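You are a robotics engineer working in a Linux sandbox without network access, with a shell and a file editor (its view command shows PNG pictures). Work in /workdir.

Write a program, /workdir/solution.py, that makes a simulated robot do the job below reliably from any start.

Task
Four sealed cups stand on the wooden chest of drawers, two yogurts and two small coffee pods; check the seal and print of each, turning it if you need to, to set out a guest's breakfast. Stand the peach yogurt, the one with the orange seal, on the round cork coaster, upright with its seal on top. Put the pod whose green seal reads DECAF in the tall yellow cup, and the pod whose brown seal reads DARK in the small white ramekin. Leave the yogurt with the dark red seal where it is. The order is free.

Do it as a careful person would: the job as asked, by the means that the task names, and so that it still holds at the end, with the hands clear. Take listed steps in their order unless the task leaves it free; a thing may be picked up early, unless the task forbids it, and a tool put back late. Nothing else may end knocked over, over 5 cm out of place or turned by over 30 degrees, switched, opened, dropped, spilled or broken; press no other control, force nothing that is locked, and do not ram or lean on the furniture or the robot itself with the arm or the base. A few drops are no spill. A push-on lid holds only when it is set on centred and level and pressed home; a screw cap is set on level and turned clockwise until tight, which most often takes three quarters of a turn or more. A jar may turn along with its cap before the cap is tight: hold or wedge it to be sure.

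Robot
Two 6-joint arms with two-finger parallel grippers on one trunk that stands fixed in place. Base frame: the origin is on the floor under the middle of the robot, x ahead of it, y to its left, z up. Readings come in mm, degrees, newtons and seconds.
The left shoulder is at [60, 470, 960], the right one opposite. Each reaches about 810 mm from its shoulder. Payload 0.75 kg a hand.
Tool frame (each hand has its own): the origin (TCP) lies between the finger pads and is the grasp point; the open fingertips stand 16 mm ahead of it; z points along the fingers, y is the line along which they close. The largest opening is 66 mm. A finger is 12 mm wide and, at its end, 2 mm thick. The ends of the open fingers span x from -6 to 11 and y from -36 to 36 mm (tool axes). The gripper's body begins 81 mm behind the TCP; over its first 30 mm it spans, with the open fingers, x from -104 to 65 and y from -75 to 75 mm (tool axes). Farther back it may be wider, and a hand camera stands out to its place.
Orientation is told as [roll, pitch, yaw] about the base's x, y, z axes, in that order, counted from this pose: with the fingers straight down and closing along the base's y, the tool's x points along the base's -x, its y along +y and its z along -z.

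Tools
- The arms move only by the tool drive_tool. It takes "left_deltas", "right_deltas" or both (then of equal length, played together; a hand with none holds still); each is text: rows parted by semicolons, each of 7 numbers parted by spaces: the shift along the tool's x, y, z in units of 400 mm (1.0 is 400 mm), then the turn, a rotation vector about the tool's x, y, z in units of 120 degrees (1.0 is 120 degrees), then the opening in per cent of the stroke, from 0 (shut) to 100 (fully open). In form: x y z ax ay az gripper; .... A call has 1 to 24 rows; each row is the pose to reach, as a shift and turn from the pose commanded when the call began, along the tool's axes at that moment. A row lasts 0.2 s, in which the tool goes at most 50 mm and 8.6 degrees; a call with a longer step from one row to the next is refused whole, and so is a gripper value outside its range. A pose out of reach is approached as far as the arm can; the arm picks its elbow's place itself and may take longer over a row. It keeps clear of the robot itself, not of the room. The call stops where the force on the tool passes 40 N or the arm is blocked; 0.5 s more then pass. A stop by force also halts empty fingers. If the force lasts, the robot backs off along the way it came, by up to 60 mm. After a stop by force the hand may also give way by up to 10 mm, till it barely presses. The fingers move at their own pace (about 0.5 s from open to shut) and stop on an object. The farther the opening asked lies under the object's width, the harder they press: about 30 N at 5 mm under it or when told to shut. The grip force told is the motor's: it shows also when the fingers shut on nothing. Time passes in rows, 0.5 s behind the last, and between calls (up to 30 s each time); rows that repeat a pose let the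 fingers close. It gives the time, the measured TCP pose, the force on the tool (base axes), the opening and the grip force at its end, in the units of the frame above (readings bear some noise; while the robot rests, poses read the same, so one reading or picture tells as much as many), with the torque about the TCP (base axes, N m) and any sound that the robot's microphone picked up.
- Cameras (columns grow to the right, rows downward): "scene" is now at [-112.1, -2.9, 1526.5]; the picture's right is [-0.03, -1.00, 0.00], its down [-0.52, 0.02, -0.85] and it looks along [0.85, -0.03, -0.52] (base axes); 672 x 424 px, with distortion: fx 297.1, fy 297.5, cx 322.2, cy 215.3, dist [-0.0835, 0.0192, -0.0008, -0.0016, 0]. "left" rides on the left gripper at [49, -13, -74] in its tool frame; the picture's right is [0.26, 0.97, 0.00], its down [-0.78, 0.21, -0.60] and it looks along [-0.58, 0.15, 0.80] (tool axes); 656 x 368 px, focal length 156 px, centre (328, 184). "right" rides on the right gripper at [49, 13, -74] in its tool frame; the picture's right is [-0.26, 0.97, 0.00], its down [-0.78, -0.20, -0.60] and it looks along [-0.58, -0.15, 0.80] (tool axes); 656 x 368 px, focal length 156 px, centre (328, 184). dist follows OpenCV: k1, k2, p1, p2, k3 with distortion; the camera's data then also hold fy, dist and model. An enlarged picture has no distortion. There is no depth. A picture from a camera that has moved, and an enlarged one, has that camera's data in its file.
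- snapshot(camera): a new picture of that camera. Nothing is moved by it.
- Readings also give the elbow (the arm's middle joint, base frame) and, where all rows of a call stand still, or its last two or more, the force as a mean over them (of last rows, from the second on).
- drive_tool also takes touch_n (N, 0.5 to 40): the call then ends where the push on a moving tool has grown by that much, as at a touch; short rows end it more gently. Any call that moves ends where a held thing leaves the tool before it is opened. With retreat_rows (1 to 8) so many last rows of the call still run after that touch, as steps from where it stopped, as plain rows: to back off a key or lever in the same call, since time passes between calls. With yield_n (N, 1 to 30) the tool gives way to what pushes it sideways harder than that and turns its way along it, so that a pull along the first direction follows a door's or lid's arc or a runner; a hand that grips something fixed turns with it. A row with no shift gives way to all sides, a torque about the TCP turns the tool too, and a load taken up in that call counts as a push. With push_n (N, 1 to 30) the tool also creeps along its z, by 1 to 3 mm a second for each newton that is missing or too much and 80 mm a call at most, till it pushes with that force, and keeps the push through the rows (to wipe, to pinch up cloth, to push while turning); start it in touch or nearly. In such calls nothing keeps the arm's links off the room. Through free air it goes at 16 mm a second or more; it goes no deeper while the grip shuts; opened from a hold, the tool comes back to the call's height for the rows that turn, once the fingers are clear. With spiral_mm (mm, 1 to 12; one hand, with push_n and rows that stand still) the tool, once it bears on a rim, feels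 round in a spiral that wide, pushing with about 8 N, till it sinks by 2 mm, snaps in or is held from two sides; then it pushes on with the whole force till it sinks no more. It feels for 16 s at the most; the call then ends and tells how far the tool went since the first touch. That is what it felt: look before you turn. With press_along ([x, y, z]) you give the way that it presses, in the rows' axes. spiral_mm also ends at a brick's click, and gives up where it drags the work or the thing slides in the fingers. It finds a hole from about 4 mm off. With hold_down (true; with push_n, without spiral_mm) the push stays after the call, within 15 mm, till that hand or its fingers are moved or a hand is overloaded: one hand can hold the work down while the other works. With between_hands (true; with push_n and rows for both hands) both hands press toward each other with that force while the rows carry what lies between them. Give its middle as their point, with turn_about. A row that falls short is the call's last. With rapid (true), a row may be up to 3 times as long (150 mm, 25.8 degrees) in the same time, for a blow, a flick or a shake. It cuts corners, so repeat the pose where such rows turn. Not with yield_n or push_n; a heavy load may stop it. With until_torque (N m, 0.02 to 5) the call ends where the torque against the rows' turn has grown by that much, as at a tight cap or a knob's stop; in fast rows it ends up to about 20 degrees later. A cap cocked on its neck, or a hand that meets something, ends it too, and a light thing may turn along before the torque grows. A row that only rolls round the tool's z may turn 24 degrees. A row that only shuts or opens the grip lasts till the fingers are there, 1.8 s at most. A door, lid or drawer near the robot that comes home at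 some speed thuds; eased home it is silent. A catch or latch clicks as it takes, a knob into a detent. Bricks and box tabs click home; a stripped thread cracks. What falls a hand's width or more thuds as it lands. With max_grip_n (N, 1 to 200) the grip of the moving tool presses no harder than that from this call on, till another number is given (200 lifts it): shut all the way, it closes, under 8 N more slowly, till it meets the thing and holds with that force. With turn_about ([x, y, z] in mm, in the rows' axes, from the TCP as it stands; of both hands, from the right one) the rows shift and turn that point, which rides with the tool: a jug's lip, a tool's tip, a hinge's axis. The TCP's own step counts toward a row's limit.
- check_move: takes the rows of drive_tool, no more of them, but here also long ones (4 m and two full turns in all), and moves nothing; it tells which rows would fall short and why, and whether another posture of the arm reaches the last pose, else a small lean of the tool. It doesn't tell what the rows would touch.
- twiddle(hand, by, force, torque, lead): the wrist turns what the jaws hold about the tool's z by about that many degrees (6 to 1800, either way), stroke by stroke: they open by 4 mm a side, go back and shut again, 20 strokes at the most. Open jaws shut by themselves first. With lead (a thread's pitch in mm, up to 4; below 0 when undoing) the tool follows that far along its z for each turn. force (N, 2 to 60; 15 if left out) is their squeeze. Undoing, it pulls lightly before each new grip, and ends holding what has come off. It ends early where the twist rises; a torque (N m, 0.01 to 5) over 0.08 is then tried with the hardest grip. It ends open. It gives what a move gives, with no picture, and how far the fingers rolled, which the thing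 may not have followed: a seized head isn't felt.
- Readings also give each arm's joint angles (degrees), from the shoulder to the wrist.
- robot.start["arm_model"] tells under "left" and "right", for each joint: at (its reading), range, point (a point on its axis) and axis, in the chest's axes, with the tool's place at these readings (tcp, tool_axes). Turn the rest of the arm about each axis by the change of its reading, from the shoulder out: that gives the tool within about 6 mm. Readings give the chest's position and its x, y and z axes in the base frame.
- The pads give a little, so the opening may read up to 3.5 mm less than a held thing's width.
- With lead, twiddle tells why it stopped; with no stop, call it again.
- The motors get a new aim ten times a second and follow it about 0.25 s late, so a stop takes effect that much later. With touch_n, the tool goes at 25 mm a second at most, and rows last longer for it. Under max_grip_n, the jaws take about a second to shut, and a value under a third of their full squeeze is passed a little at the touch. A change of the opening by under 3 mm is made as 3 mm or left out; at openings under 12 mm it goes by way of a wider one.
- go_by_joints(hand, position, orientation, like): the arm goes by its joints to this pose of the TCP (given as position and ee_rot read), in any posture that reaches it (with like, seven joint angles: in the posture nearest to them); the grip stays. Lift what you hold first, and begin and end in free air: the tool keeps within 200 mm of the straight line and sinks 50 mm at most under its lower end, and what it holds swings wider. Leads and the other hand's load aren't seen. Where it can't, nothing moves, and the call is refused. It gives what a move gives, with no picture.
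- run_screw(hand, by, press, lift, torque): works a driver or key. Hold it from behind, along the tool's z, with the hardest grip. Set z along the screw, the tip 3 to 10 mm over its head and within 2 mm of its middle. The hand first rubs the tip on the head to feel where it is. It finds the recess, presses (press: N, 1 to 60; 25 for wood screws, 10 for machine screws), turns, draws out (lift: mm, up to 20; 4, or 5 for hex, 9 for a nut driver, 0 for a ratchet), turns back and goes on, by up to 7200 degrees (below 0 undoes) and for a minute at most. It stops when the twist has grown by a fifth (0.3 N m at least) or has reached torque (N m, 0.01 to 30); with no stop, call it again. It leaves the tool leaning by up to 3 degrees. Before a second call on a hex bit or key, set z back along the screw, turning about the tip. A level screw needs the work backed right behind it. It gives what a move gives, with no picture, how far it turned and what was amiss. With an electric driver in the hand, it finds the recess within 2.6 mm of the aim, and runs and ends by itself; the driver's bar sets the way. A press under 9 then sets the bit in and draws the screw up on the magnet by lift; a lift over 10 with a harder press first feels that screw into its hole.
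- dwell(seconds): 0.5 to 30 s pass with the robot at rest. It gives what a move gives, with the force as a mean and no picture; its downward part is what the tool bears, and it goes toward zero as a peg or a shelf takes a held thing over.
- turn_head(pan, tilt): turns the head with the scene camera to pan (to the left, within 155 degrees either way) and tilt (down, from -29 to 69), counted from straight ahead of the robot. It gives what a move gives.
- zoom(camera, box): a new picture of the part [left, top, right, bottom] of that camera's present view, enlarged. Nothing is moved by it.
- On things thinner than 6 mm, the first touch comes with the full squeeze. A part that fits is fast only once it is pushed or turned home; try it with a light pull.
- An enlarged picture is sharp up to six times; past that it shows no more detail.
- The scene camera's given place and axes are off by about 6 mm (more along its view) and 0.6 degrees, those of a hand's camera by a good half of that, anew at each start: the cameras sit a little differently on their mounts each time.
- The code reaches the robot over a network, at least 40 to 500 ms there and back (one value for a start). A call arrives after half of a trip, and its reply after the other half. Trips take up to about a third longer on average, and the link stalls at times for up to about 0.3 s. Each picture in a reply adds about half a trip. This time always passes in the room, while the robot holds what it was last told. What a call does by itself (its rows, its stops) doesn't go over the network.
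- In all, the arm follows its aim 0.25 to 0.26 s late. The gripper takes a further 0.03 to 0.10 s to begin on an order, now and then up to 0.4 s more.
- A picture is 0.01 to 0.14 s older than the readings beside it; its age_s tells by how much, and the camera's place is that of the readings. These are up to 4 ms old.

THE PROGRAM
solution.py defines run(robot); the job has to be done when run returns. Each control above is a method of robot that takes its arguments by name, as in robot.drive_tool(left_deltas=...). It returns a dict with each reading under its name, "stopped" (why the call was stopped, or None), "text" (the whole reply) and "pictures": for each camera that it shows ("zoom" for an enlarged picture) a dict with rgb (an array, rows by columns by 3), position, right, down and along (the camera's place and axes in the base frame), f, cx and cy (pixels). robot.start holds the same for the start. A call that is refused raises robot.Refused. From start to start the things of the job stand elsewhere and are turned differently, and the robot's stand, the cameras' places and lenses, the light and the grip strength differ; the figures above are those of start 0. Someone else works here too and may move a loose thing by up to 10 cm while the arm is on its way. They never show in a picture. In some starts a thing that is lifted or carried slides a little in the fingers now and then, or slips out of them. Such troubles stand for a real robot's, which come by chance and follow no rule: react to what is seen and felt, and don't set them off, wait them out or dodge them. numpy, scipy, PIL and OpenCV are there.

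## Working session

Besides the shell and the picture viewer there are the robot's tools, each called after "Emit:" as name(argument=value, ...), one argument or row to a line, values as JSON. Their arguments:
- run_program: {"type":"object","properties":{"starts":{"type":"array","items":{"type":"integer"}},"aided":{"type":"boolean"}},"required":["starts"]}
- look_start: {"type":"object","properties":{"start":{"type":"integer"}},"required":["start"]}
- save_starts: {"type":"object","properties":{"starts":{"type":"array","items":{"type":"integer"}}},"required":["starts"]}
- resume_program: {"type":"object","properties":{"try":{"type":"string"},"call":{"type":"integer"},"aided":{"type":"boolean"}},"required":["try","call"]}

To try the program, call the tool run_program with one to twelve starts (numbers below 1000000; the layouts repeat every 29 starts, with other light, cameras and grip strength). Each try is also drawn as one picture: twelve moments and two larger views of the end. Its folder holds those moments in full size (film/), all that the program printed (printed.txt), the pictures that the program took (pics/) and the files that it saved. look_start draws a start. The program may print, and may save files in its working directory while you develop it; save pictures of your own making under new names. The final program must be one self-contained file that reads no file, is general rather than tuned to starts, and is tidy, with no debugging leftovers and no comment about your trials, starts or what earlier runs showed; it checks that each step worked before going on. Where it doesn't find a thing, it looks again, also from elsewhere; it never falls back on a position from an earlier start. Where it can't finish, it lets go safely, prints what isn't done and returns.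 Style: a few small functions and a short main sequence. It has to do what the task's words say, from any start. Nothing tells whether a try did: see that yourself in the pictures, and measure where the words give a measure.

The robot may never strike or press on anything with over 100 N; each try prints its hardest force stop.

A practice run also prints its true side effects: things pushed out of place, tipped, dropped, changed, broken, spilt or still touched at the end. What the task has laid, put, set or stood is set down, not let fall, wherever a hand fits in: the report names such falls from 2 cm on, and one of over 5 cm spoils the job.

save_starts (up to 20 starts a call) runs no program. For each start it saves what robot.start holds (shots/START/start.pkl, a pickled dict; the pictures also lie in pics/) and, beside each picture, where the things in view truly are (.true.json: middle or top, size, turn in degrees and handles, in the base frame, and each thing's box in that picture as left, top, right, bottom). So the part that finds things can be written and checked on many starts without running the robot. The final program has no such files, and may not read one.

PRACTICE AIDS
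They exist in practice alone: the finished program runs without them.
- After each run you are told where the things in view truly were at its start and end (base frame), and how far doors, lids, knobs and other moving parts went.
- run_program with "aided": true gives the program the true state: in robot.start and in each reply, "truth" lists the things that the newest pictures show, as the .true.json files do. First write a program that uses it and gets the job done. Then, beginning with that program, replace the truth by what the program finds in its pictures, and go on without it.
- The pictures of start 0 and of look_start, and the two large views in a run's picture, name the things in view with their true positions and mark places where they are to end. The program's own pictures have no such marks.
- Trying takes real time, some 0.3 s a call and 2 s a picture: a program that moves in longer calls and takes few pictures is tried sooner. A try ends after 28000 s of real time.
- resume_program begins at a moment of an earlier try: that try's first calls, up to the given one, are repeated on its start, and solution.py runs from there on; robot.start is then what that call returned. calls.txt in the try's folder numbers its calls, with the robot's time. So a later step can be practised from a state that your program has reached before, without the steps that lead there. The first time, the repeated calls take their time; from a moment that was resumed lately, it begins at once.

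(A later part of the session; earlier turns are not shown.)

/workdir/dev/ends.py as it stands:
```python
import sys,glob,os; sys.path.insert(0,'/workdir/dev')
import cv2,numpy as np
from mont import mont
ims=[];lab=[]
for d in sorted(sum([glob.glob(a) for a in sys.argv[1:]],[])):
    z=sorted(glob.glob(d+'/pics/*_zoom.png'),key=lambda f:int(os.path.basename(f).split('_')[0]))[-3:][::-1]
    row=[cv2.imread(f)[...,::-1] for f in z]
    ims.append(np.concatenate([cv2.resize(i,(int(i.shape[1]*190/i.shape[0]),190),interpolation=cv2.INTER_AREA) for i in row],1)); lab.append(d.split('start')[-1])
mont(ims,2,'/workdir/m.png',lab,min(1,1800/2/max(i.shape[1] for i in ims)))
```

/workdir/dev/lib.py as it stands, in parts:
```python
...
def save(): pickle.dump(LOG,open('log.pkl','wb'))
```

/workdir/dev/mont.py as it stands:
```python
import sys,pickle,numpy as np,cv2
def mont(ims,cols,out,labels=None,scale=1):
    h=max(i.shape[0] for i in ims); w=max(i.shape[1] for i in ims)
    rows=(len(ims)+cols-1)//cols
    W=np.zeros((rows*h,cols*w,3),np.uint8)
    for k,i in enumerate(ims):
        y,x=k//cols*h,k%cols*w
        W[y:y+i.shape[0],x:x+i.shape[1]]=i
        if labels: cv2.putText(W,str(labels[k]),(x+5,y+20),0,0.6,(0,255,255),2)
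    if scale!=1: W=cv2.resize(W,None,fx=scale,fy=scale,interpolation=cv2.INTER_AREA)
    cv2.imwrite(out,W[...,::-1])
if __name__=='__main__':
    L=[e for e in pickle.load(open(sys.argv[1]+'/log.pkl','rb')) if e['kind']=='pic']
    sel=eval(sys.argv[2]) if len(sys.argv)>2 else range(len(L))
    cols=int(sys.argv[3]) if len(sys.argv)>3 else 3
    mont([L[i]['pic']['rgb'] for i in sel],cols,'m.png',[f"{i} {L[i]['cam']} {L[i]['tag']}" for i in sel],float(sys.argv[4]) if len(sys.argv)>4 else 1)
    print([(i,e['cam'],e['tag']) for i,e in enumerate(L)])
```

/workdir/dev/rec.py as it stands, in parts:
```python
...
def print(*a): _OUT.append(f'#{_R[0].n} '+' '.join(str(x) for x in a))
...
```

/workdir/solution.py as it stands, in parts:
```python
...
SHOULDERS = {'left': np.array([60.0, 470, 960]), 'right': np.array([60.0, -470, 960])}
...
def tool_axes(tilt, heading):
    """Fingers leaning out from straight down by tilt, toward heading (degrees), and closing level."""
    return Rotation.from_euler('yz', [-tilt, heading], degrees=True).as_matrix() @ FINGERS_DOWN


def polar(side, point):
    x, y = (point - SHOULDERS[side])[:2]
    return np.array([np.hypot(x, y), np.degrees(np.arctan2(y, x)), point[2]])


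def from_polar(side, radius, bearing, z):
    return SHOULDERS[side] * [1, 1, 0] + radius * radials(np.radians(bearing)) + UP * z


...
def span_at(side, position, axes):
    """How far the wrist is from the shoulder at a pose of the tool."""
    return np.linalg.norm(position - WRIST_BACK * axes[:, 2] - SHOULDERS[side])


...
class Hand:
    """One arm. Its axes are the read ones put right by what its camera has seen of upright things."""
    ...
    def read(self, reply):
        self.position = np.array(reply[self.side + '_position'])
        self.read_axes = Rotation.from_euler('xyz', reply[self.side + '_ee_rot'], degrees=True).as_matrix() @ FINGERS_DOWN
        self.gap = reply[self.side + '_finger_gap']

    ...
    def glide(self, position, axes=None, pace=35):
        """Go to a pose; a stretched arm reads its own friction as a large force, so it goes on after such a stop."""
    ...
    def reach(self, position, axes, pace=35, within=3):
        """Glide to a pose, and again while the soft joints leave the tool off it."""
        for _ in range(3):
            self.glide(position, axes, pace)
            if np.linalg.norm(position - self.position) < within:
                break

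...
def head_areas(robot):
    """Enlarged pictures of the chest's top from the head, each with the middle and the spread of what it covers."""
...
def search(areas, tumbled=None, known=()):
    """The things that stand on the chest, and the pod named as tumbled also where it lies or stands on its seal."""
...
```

View /workdir/m.png

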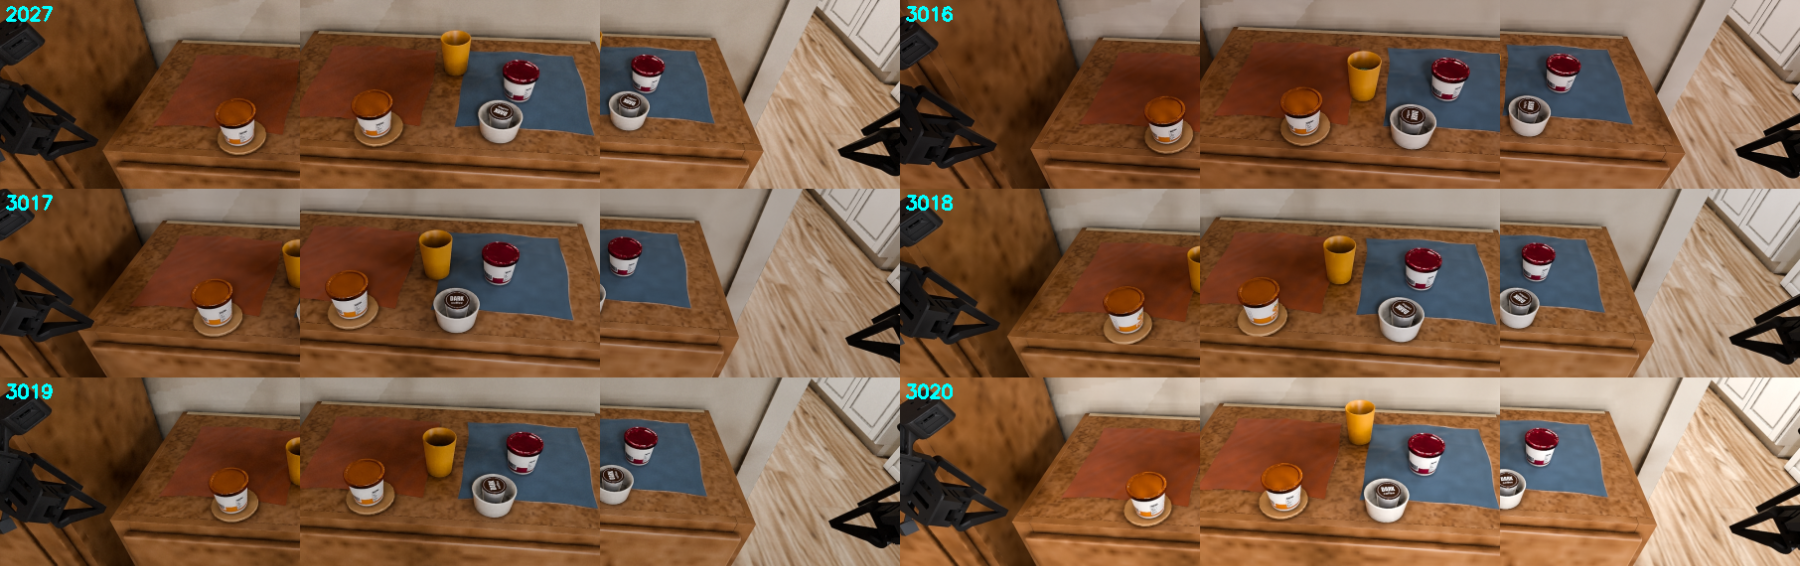

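View /workdir/runs/023_start3017/film.png

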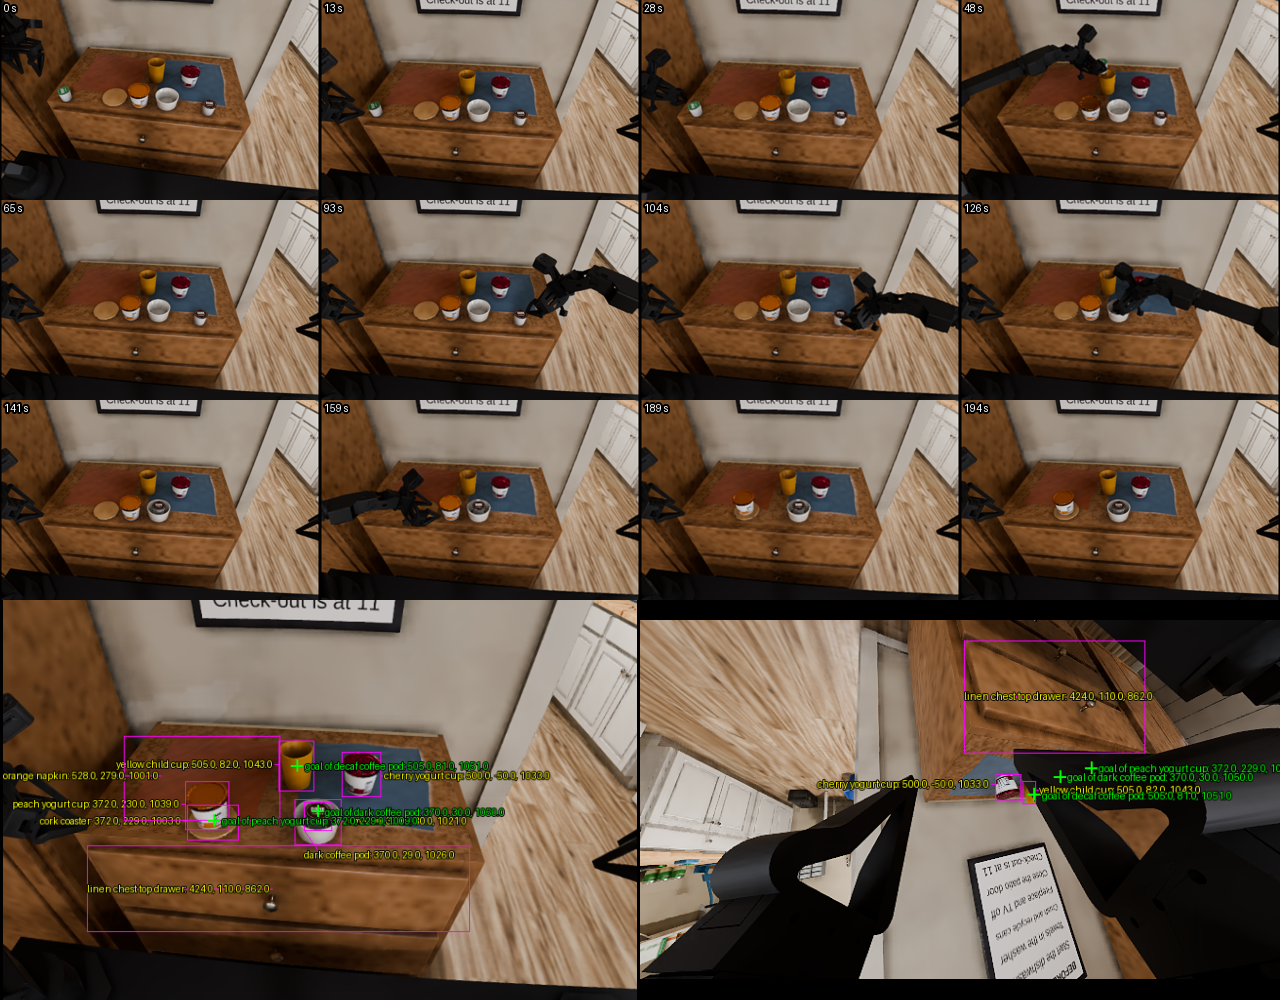

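Emit:
run_program(
  starts=[3021,3030,3031,3032,3033,3034,3035],
)

```text
start 3021: the program ran to its end; ended at 221 s after 107 calls; force stops 0; side effects: none; picture: runs/024_start3021/film.png
truly, at the start (base frame, mm): peach yogurt cup middle [360.0, 80.0, 1033.0], turned 90.0 degrees; cork coaster middle [375.0, 207.0, 1004.0], turned -174.0 degrees; decaf coffee pod middle [347.0, 305.0, 1021.0], turned 36.0 degrees; yellow child cup middle [520.0, 47.0, 1043.0], turned -54.0 degrees; dark coffee pod middle [354.0, -165.0, 1021.0], turned 61.0 degrees; ramekin middle [370.0, -20.0, 1021.0], turned 90.0 degrees; orange napkin middle [528.0, 229.0, 1001.0], its own corners [[389.0, 371.0, 1001.0], [386.0, 100.0, 1001.0], [659.0, 92.0, 1001.0], [662.0, 363.0, 1001.0]], 100% lying open; pantry right door middle [305.0, 766.0, 1044.0], turned to 0.0 degrees (shut 0.0, open 100.0); cherry yogurt cup middle [500.0, -100.0, 1033.0], turned 90.0 degrees; blue napkin middle [528.0, -111.0, 1000.0], its own corners [[389.0, 31.0, 1001.0], [386.0, -240.0, 1001.0], [659.0, -248.0, 1002.0], [662.0, 23.0, 1002.0]], 100% lying open
truly, at the end (base frame, mm): peach yogurt cup middle [373.0, 208.0, 1039.0], turned 103.0 degrees; cork coaster middle [375.0, 207.0, 1004.0], turned -174.0 degrees; yellow child cup middle [515.0, 43.0, 1043.0], turned -60.0 degrees; dark coffee pod middle [374.0, -24.0, 1026.0], turned 68.0 degrees; ramekin middle [371.0, -21.0, 1021.0], turned 90.0 degrees; orange napkin middle [528.0, 229.0, 1001.0], its own corners [[389.0, 370.0, 1001.0], [386.0, 100.0, 1001.0], [659.0, 92.0, 1001.0], [662.0, 363.0, 1001.0]], 100% lying open; cherry yogurt cup middle [500.0, -100.0, 1033.0], turned 90.0 degrees; pantry right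 door middle [305.0, 766.0, 1044.0], turned to 0.0 degrees (shut 0.0, open 100.0); blue napkin middle [528.0, -111.0, 1001.0], its own corners [[389.0, 31.0, 1001.0], [386.0, -240.0, 1001.0], [659.0, -247.0, 1002.0], [662.0, 23.0, 1002.0]], 100% lying open
truly, parts that move: pantry right door turns from 0 (shut) to 100 (open) degrees: 0 at the start, 0 to 0 on the way, 0 at the end; linen chest top drawer slides from 0 (shut) to 280 (open) mm: 0 at the start, 0 to 0 on the way, 0 at the end; linen chest second drawer slides from 0 (shut) to 280 (open) mm: -0 at the start, -0 to -0 on the way, -0 at the end

start 3030: the program ran to its end; ended at 205 s after 105 calls; force stops 0; side effects: none; picture: runs/024_start3030/film.png
truly, at the start (base frame, mm): peach yogurt cup middle [360.0, 80.0, 1033.0], turned 90.0 degrees; cork coaster middle [373.0, 180.0, 1004.0], turned 90.0 degrees; decaf coffee pod middle [355.0, 260.0, 1021.0], turned 90.0 degrees; yellow child cup middle [520.0, 53.0, 1043.0], turned -12.0 degrees; dark coffee pod middle [342.0, -108.0, 1021.0], turned -7.0 degrees; ramekin middle [370.0, -20.0, 1021.0], turned 90.0 degrees; orange napkin middle [528.0, 229.0, 1001.0], its own corners [[389.0, 370.0, 1001.0], [386.0, 100.0, 1001.0], [659.0, 92.0, 1001.0], [662.0, 363.0, 1001.0]], 100% lying open; pantry right door middle [305.0, 766.0, 1044.0], turned to 0.0 degrees (shut 0.0, open 100.0); cherry yogurt cup middle [500.0, -100.0, 1033.0], turned 90.0 degrees
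truly, at the end (base frame, mm): peach yogurt cup middle [372.0, 181.0, 1040.0], turned 90.0 degrees; cork coaster middle [371.0, 180.0, 1004.0], turned 91.0 degrees; yellow child cup middle [521.0, 51.0, 1043.0], turned -11.0 degrees; dark coffee pod middle [372.0, -20.0, 1026.0], turned -1.0 degrees; ramekin middle [370.0, -20.0, 1021.0], turned 89.0 degrees; orange napkin middle [528.0, 228.0, 1000.0], its own corners [[389.0, 370.0, 1001.0], [385.0, 99.0, 1001.0], [658.0, 91.0, 1001.0], [662.0, 362.0, 1001.0]], 100% lying open; cherry yogurt cup middle [500.0, -100.0, 1033.0], turned 90.0 degrees; pantry right door middle [305.0, 766.0, 1044.0], turned to 0.0 degrees (shut 0.0, open 100.0); blue napkin middle [528.0, -111.0, 1000.0], its own corners [[389.0, 31.0, 1001.0], [386.0, -240.0, 1001.0], [659.0, -248.0, 1002.0], [662.0, 23.0, 1002.0]], 100% lying open
truly, parts that move: pantry right door turns from 0 (shut) to 100 (open) degrees: 0 at the start, 0 to 0 on the way, 0 at the end; linen chest top drawer slides from 0 (shut) to 280 (open) mm: 0 at the start, 0 to 0 on the way, 0 at the end; linen chest second drawer slides from 0 (shut) to 280 (open) mm: -0 at the start, -0 to -0 on the way, -0 at the end

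start 3031: the program ran to its end; ended at 218 s after 103 calls; force stops 0; side effects: none; picture: runs/024_start3031/film.png
truly, at the start (base frame, mm): peach yogurt cup middle [360.0, 180.0, 1033.0], turned 90.0 degrees; cork coaster middle [373.0, 280.0, 1004.0], turned 90.0 degrees; decaf coffee pod middle [355.0, 398.0, 1021.0], turned 154.0 degrees; yellow child cup middle [480.0, 141.0, 1043.0], turned 21.0 degrees; dark coffee pod middle [352.0, -113.0, 1021.0], turned -85.0 degrees; ramekin middle [362.0, 78.0, 1021.0], turned -174.0 degrees; orange napkin middle [528.0, 329.0, 1001.0], its own corners [[389.0, 470.0, 1001.0], [386.0, 200.0, 1001.0], [659.0, 192.0, 1001.0], [662.0, 463.0, 1001.0]], 100% lying open; pantry right door middle [305.0, 866.0, 1044.0], turned to 0.0 degrees (shut 0.0, open 100.0); linen chest top drawer middle [424.0, 160.0, 862.0], slid to 0.0 (shut 0.0, open 280.0)
truly, at the end (base frame, mm): peach yogurt cup middle [372.0, 280.0, 1039.0], turned 103.0 degrees; cork coaster middle [373.0, 280.0, 1004.0], turned 90.0 degrees; yellow child cup middle [480.0, 140.0, 1043.0], turned 22.0 degrees; dark coffee pod middle [364.0, 82.0, 1026.0], turned -76.0 degrees; ramekin middle [361.0, 78.0, 1021.0], turned -174.0 degrees; orange napkin middle [528.0, 329.0, 1001.0], its own corners [[389.0, 470.0, 1001.0], [386.0, 200.0, 1001.0], [659.0, 192.0, 1001.0], [662.0, 463.0, 1001.0]], 100% lying open; linen chest top drawer middle [424.0, 160.0, 862.0], slid to 0.0 (shut 0.0, open 280.0)
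truly, parts that move: pantry right door turns from 0 (shut) to 100 (open) degrees: 0 at the start, 0 to 0 on the way, 0 at the end; linen chest top drawer slides from 0 (shut) to 280 (open) mm: 0 at the start, 0 to 0 on the way, 0 at the end; linen chest second drawer slides from 0 (shut) to 280 (open) mm: -0 at the start, -0 to -0 on the way, -0 at the end

start 3032: the program ran to its end; ended at 201 s after 104 calls; force stops 0; side effects: none; picture: runs/024_start3032/film.png
truly, at the start (base frame, mm): peach yogurt cup middle [360.0, 80.0, 1033.0], turned 90.0 degrees; cork coaster middle [373.0, 180.0, 1004.0], turned 90.0 degrees; decaf coffee pod middle [355.0, 260.0, 1021.0], turned 90.0 degrees; yellow child cup middle [543.0, 55.0, 1043.0], turned -33.0 degrees; dark coffee pod middle [347.0, -120.0, 1021.0], turned 68.0 degrees; ramekin middle [380.0, -25.0, 1021.0], turned 72.0 degrees; orange napkin middle [528.0, 229.0, 1001.0], its own corners [[389.0, 370.0, 1001.0], [386.0, 100.0, 1001.0], [659.0, 92.0, 1001.0], [662.0, 363.0, 1001.0]], 100% lying open; pantry right door middle [305.0, 766.0, 1044.0], turned to 0.0 degrees (shut 0.0, open 100.0); cherry yogurt cup middle [500.0, -100.0, 1033.0], turned 90.0 degrees
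truly, at the end (base frame, mm): peach yogurt cup middle [373.0, 178.0, 1039.0], turned 89.0 degrees; cork coaster middle [372.0, 180.0, 1004.0], turned 90.0 degrees; yellow child cup middle [544.0, 56.0, 1043.0], turned -35.0 degrees; dark coffee pod middle [381.0, -25.0, 1027.0], turned 67.0 degrees; ramekin middle [380.0, -25.0, 1021.0], turned 72.0 degrees; orange napkin middle [528.0, 229.0, 1001.0], its own corners [[389.0, 371.0, 1001.0], [386.0, 100.0, 1001.0], [659.0, 92.0, 1001.0], [662.0, 363.0, 1001.0]], 100% lying open; cherry yogurt cup middle [500.0, -100.0, 1033.0], turned 90.0 degrees; pantry right door middle [305.0, 766.0, 1044.0], turned to 0.0 degrees (shut 0.0, open 100.0); blue napkin middle [528.0, -111.0, 1000.0], its own corners [[389.0, 31.0, 1001.0], [386.0, -240.0, 1001.0], [659.0, -248.0, 1002.0], [662.0, 23.0, 1002.0]], 100% lying open
truly, parts that move: pantry right door turns from 0 (shut) to 100 (open) degrees: 0 at the start, 0 to 0 on the way, 0 at the end; linen chest top drawer slides from 0 (shut) to 280 (open) mm: 0 at the start, 0 to 0 on the way, 0 at the end; linen chest second drawer slides from 0 (shut) to 280 (open) mm: -0 at the start, -0 to -0 on the way, -0 at the end

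start 3033: the program ran to its end; ended at 188 s after 107 calls; force stops 0; side effects: none; picture: runs/024_start3033/film.png
truly, at the start (base frame, mm): peach yogurt cup middle [360.0, 80.0, 1033.0], turned 90.0 degrees; cork coaster middle [373.0, 180.0, 1004.0], turned 90.0 degrees; decaf coffee pod middle [355.0, 260.0, 1021.0], turned 90.0 degrees; yellow child cup middle [521.0, 32.0, 1043.0], turned -86.0 degrees; dark coffee pod middle [359.0, -125.0, 1021.0], turned -177.0 degrees; ramekin middle [370.0, -20.0, 1021.0], turned 90.0 degrees; orange napkin middle [528.0, 229.0, 1001.0], its own corners [[389.0, 370.0, 1001.0], [386.0, 100.0, 1001.0], [659.0, 92.0, 1001.0], [662.0, 363.0, 1001.0]], 100% lying open; pantry right door middle [305.0, 766.0, 1044.0], turned to 0.0 degrees (shut 0.0, open 100.0); cherry yogurt cup middle [500.0, -100.0, 1033.0], turned 90.0 degrees
truly, at the end (base frame, mm): peach yogurt cup middle [372.0, 178.0, 1039.0], turned 89.0 degrees; cork coaster middle [373.0, 180.0, 1004.0], turned 90.0 degrees; yellow child cup middle [522.0, 27.0, 1043.0], turned -83.0 degrees; dark coffee pod middle [375.0, -21.0, 1026.0], turned -170.0 degrees; ramekin middle [371.0, -21.0, 1021.0], turned 89.0 degrees; orange napkin middle [528.0, 229.0, 1001.0], its own corners [[389.0, 371.0, 1001.0], [386.0, 100.0, 1001.0], [659.0, 92.0, 1001.0], [662.0, 363.0, 1001.0]], 100% lying open; cherry yogurt cup middle [500.0, -100.0, 1033.0], turned 90.0 degrees; pantry right door middle [305.0, 766.0, 1044.0], turned to 0.0 degrees (shut 0.0, open 100.0); blue napkin middle [528.0, -111.0, 1000.0], its own corners [[389.0, 31.0, 1001.0], [386.0, -240.0, 1001.0], [659.0, -248.0, 1002.0], [662.0, 23.0, 1002.0]], 100% lying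 open
truly, parts that move: pantry right door turns from 0 (shut) to 100 (open) degrees: 0 at the start, 0 to 0 on the way, 0 at the end; linen chest top drawer slides from 0 (shut) to 280 (open) mm: 0 at the start, 0 to 0 on the way, 0 at the end; linen chest second drawer slides from 0 (shut) to 280 (open) mm: -0 at the start, -0 to -0 on the way, -0 at the end

start 3034: the program ran to its end; ended at 223 s after 110 calls; force stops 0; side effects: none; picture: runs/024_start3034/film.png
truly, at the start (base frame, mm): peach yogurt cup middle [360.0, -20.0, 1033.0], turned 90.0 degrees; cork coaster middle [373.0, 80.0, 1004.0], turned 90.0 degrees; decaf coffee pod middle [341.0, 188.0, 1021.0], turned 112.0 degrees; yellow child cup middle [510.0, -54.0, 1043.0], turned 102.0 degrees; dark coffee pod middle [341.0, -206.0, 1021.0], turned 111.0 degrees; ramekin middle [370.0, -120.0, 1021.0], turned 90.0 degrees; pantry right door middle [305.0, 666.0, 1044.0], turned to 0.0 degrees (shut 0.0, open 100.0); cherry yogurt cup middle [500.0, -200.0, 1033.0], turned 90.0 degrees; blue napkin middle [528.0, -211.0, 1000.0], its own corners [[389.0, -69.0, 1001.0], [386.0, -340.0, 1001.0], [659.0, -348.0, 1002.0], [662.0, -77.0, 1002.0]], 100% lying open
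truly, at the end (base frame, mm): peach yogurt cup middle [375.0, 80.0, 1039.0], turned 90.0 degrees; cork coaster middle [372.0, 78.0, 1003.0], turned 88.0 degrees; yellow child cup middle [511.0, -54.0, 1043.0], turned 103.0 degrees; dark coffee pod middle [372.0, -118.0, 1026.0], turned 118.0 degrees; ramekin middle [370.0, -120.0, 1021.0], turned 90.0 degrees; pantry right door middle [305.0, 666.0, 1044.0], turned to 0.0 degrees (shut 0.0, open 100.0); cherry yogurt cup middle [500.0, -200.0, 1033.0], turned 90.0 degrees; blue napkin middle [528.0, -211.0, 1000.0], its own corners [[389.0, -69.0, 1001.0], [386.0, -340.0, 1001.0], [659.0, -348.0, 1002.0], [662.0, -77.0, 1002.0]], 100% lying open; orange napkin middle [528.0, 128.0, 1001.0], its own corners [[389.0, 270.0, 1001.0], [386.0, -1.0, 1001.0], [659.0, -8.0, 1001.0], [662.0, 263.0, 1001.0]], 100% lying open
truly, parts that move: pantry right door turns from 0 (shut) to 100 (open) degrees: 0 at the start, 0 to 0 on the way, 0 at the end; linen chest top drawer slides from 0 (shut) to 280 (open) mm: 0 at the start, 0 to 0 on the way, 0 at the end; linen chest second drawer slides from 0 (shut) to 280 (open) mm: -0 at the start, -0 to -0 on the way, -0 at the end

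start 3035: the program ran to its end; ended at 202 s after 106 calls; force stops 0; side effects: none; picture: runs/024_start3035/film.png
truly, at the start (base frame, mm): peach yogurt cup middle [360.0, 80.0, 1033.0], turned 90.0 degrees; cork coaster middle [373.0, 180.0, 1004.0], turned 90.0 degrees; decaf coffee pod middle [355.0, 260.0, 1021.0], turned 90.0 degrees; yellow child cup middle [507.0, 66.0, 1043.0], turned 95.0 degrees; dark coffee pod middle [340.0, -133.0, 1021.0], turned 147.0 degrees; ramekin middle [383.0, -17.0, 1021.0], turned 2.0 degrees; orange napkin middle [528.0, 229.0, 1001.0], its own corners [[389.0, 371.0, 1001.0], [386.0, 100.0, 1001.0], [659.0, 92.0, 1001.0], [662.0, 363.0, 1001.0]], 100% lying open; pantry right door middle [305.0, 766.0, 1044.0], turned to 0.0 degrees (shut 0.0, open 100.0); cherry yogurt cup middle [500.0, -100.0, 1033.0], turned 90.0 degrees
truly, at the end (base frame, mm): peach yogurt cup middle [374.0, 183.0, 1039.0], turned 89.0 degrees; cork coaster middle [372.0, 180.0, 1003.0], turned 90.0 degrees; yellow child cup middle [511.0, 72.0, 1043.0], turned 96.0 degrees; dark coffee pod middle [386.0, -17.0, 1027.0], turned 151.0 degrees; ramekin middle [384.0, -18.0, 1021.0], turned 3.0 degrees; orange napkin middle [528.0, 229.0, 1001.0], its own corners [[389.0, 371.0, 1001.0], [387.0, 100.0, 1001.0], [658.0, 92.0, 1001.0], [662.0, 363.0, 1001.0]], 100% lying open; cherry yogurt cup middle [500.0, -100.0, 1033.0], turned 90.0 degrees; pantry right door middle [305.0, 766.0, 1044.0], turned to 0.0 degrees (shut 0.0, open 100.0); blue napkin middle [528.0, -111.0, 1000.0], its own corners [[389.0, 31.0, 1001.0], [386.0, -240.0, 1001.0], [659.0, -248.0, 1002.0], [662.0, 23.0, 1002.0]], 100% lying open
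truly, parts that move: pantry right door turns from 0 (shut) to 100 (open) degrees: 0 at the start, 0 to 0 on the way, 0 at the end; linen chest top drawer slides from 0 (shut) to 280 (open) mm: 0 at the start, 0 to 0 on the way, 0 at the end; linen chest second drawer slides from 0 (shut) to 280 (open) mm: -0 at the start, -0 to -0 on the way, -0 at the end
```

```bash
cd /workdir && for d in runs/024_*; do cmp $d/solution.py solution.py; wc -c $d/printed.txt; done; tail -n 2 runs/024_start3035/calls.txt | cut -c1-200; python3 dev/ends.py 'runs/024_*'
```

```text
0 runs/024_start3021/printed.txt
0 runs/024_start3030/printed.txt
0 runs/024_start3031/printed.txt
0 runs/024_start3032/printed.txt
0 runs/024_start3033/printed.txt
0 runs/024_start3034/printed.txt
0 runs/024_start3035/printed.txt
105 201.9 s zoom
106 202.3 s zoom
```

View /workdir/m.png

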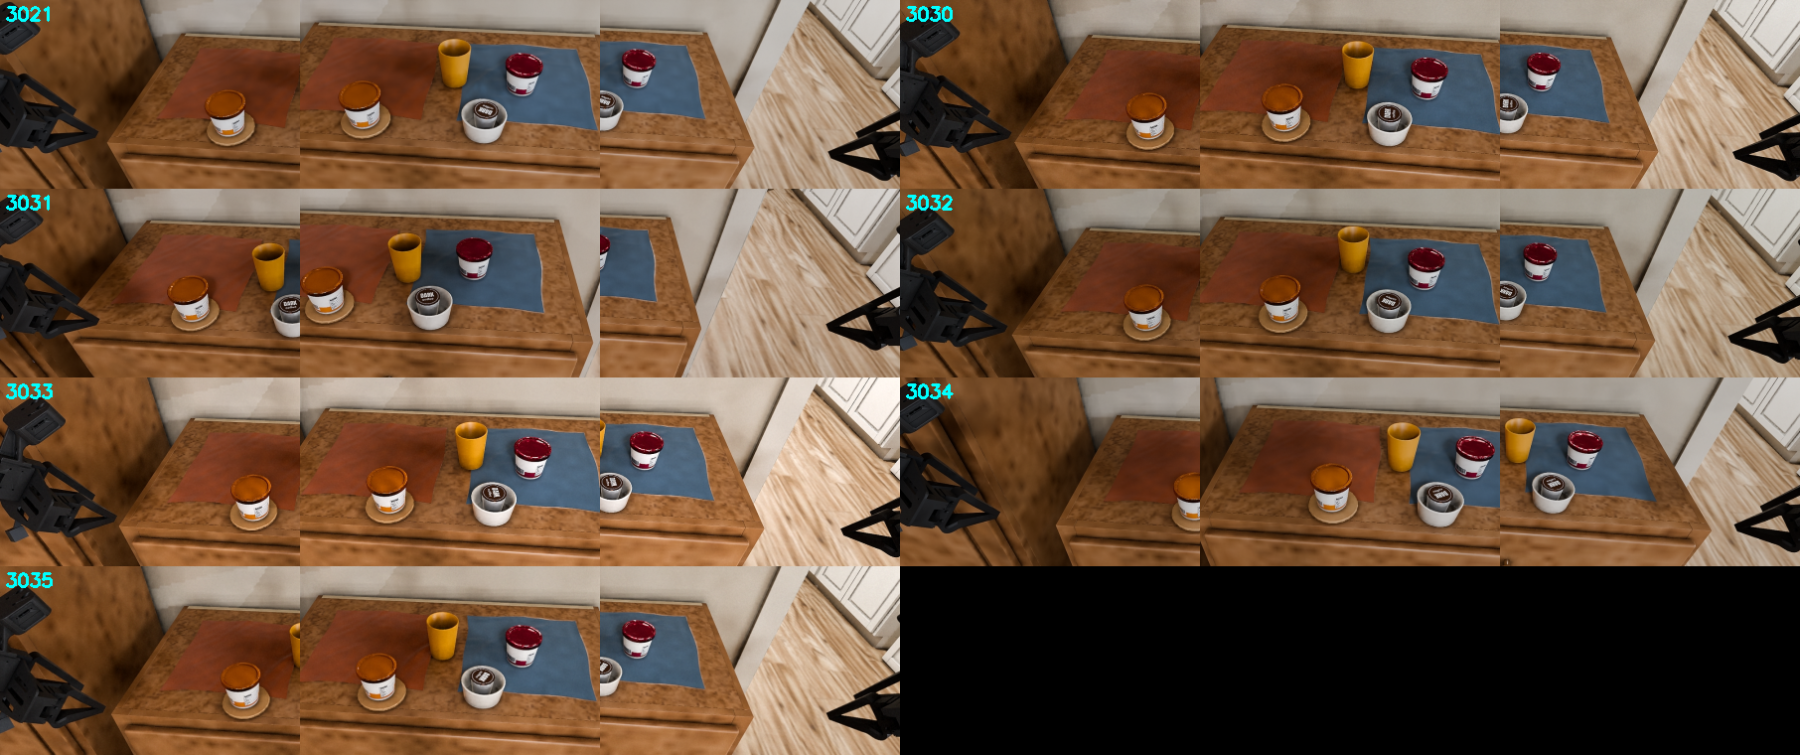

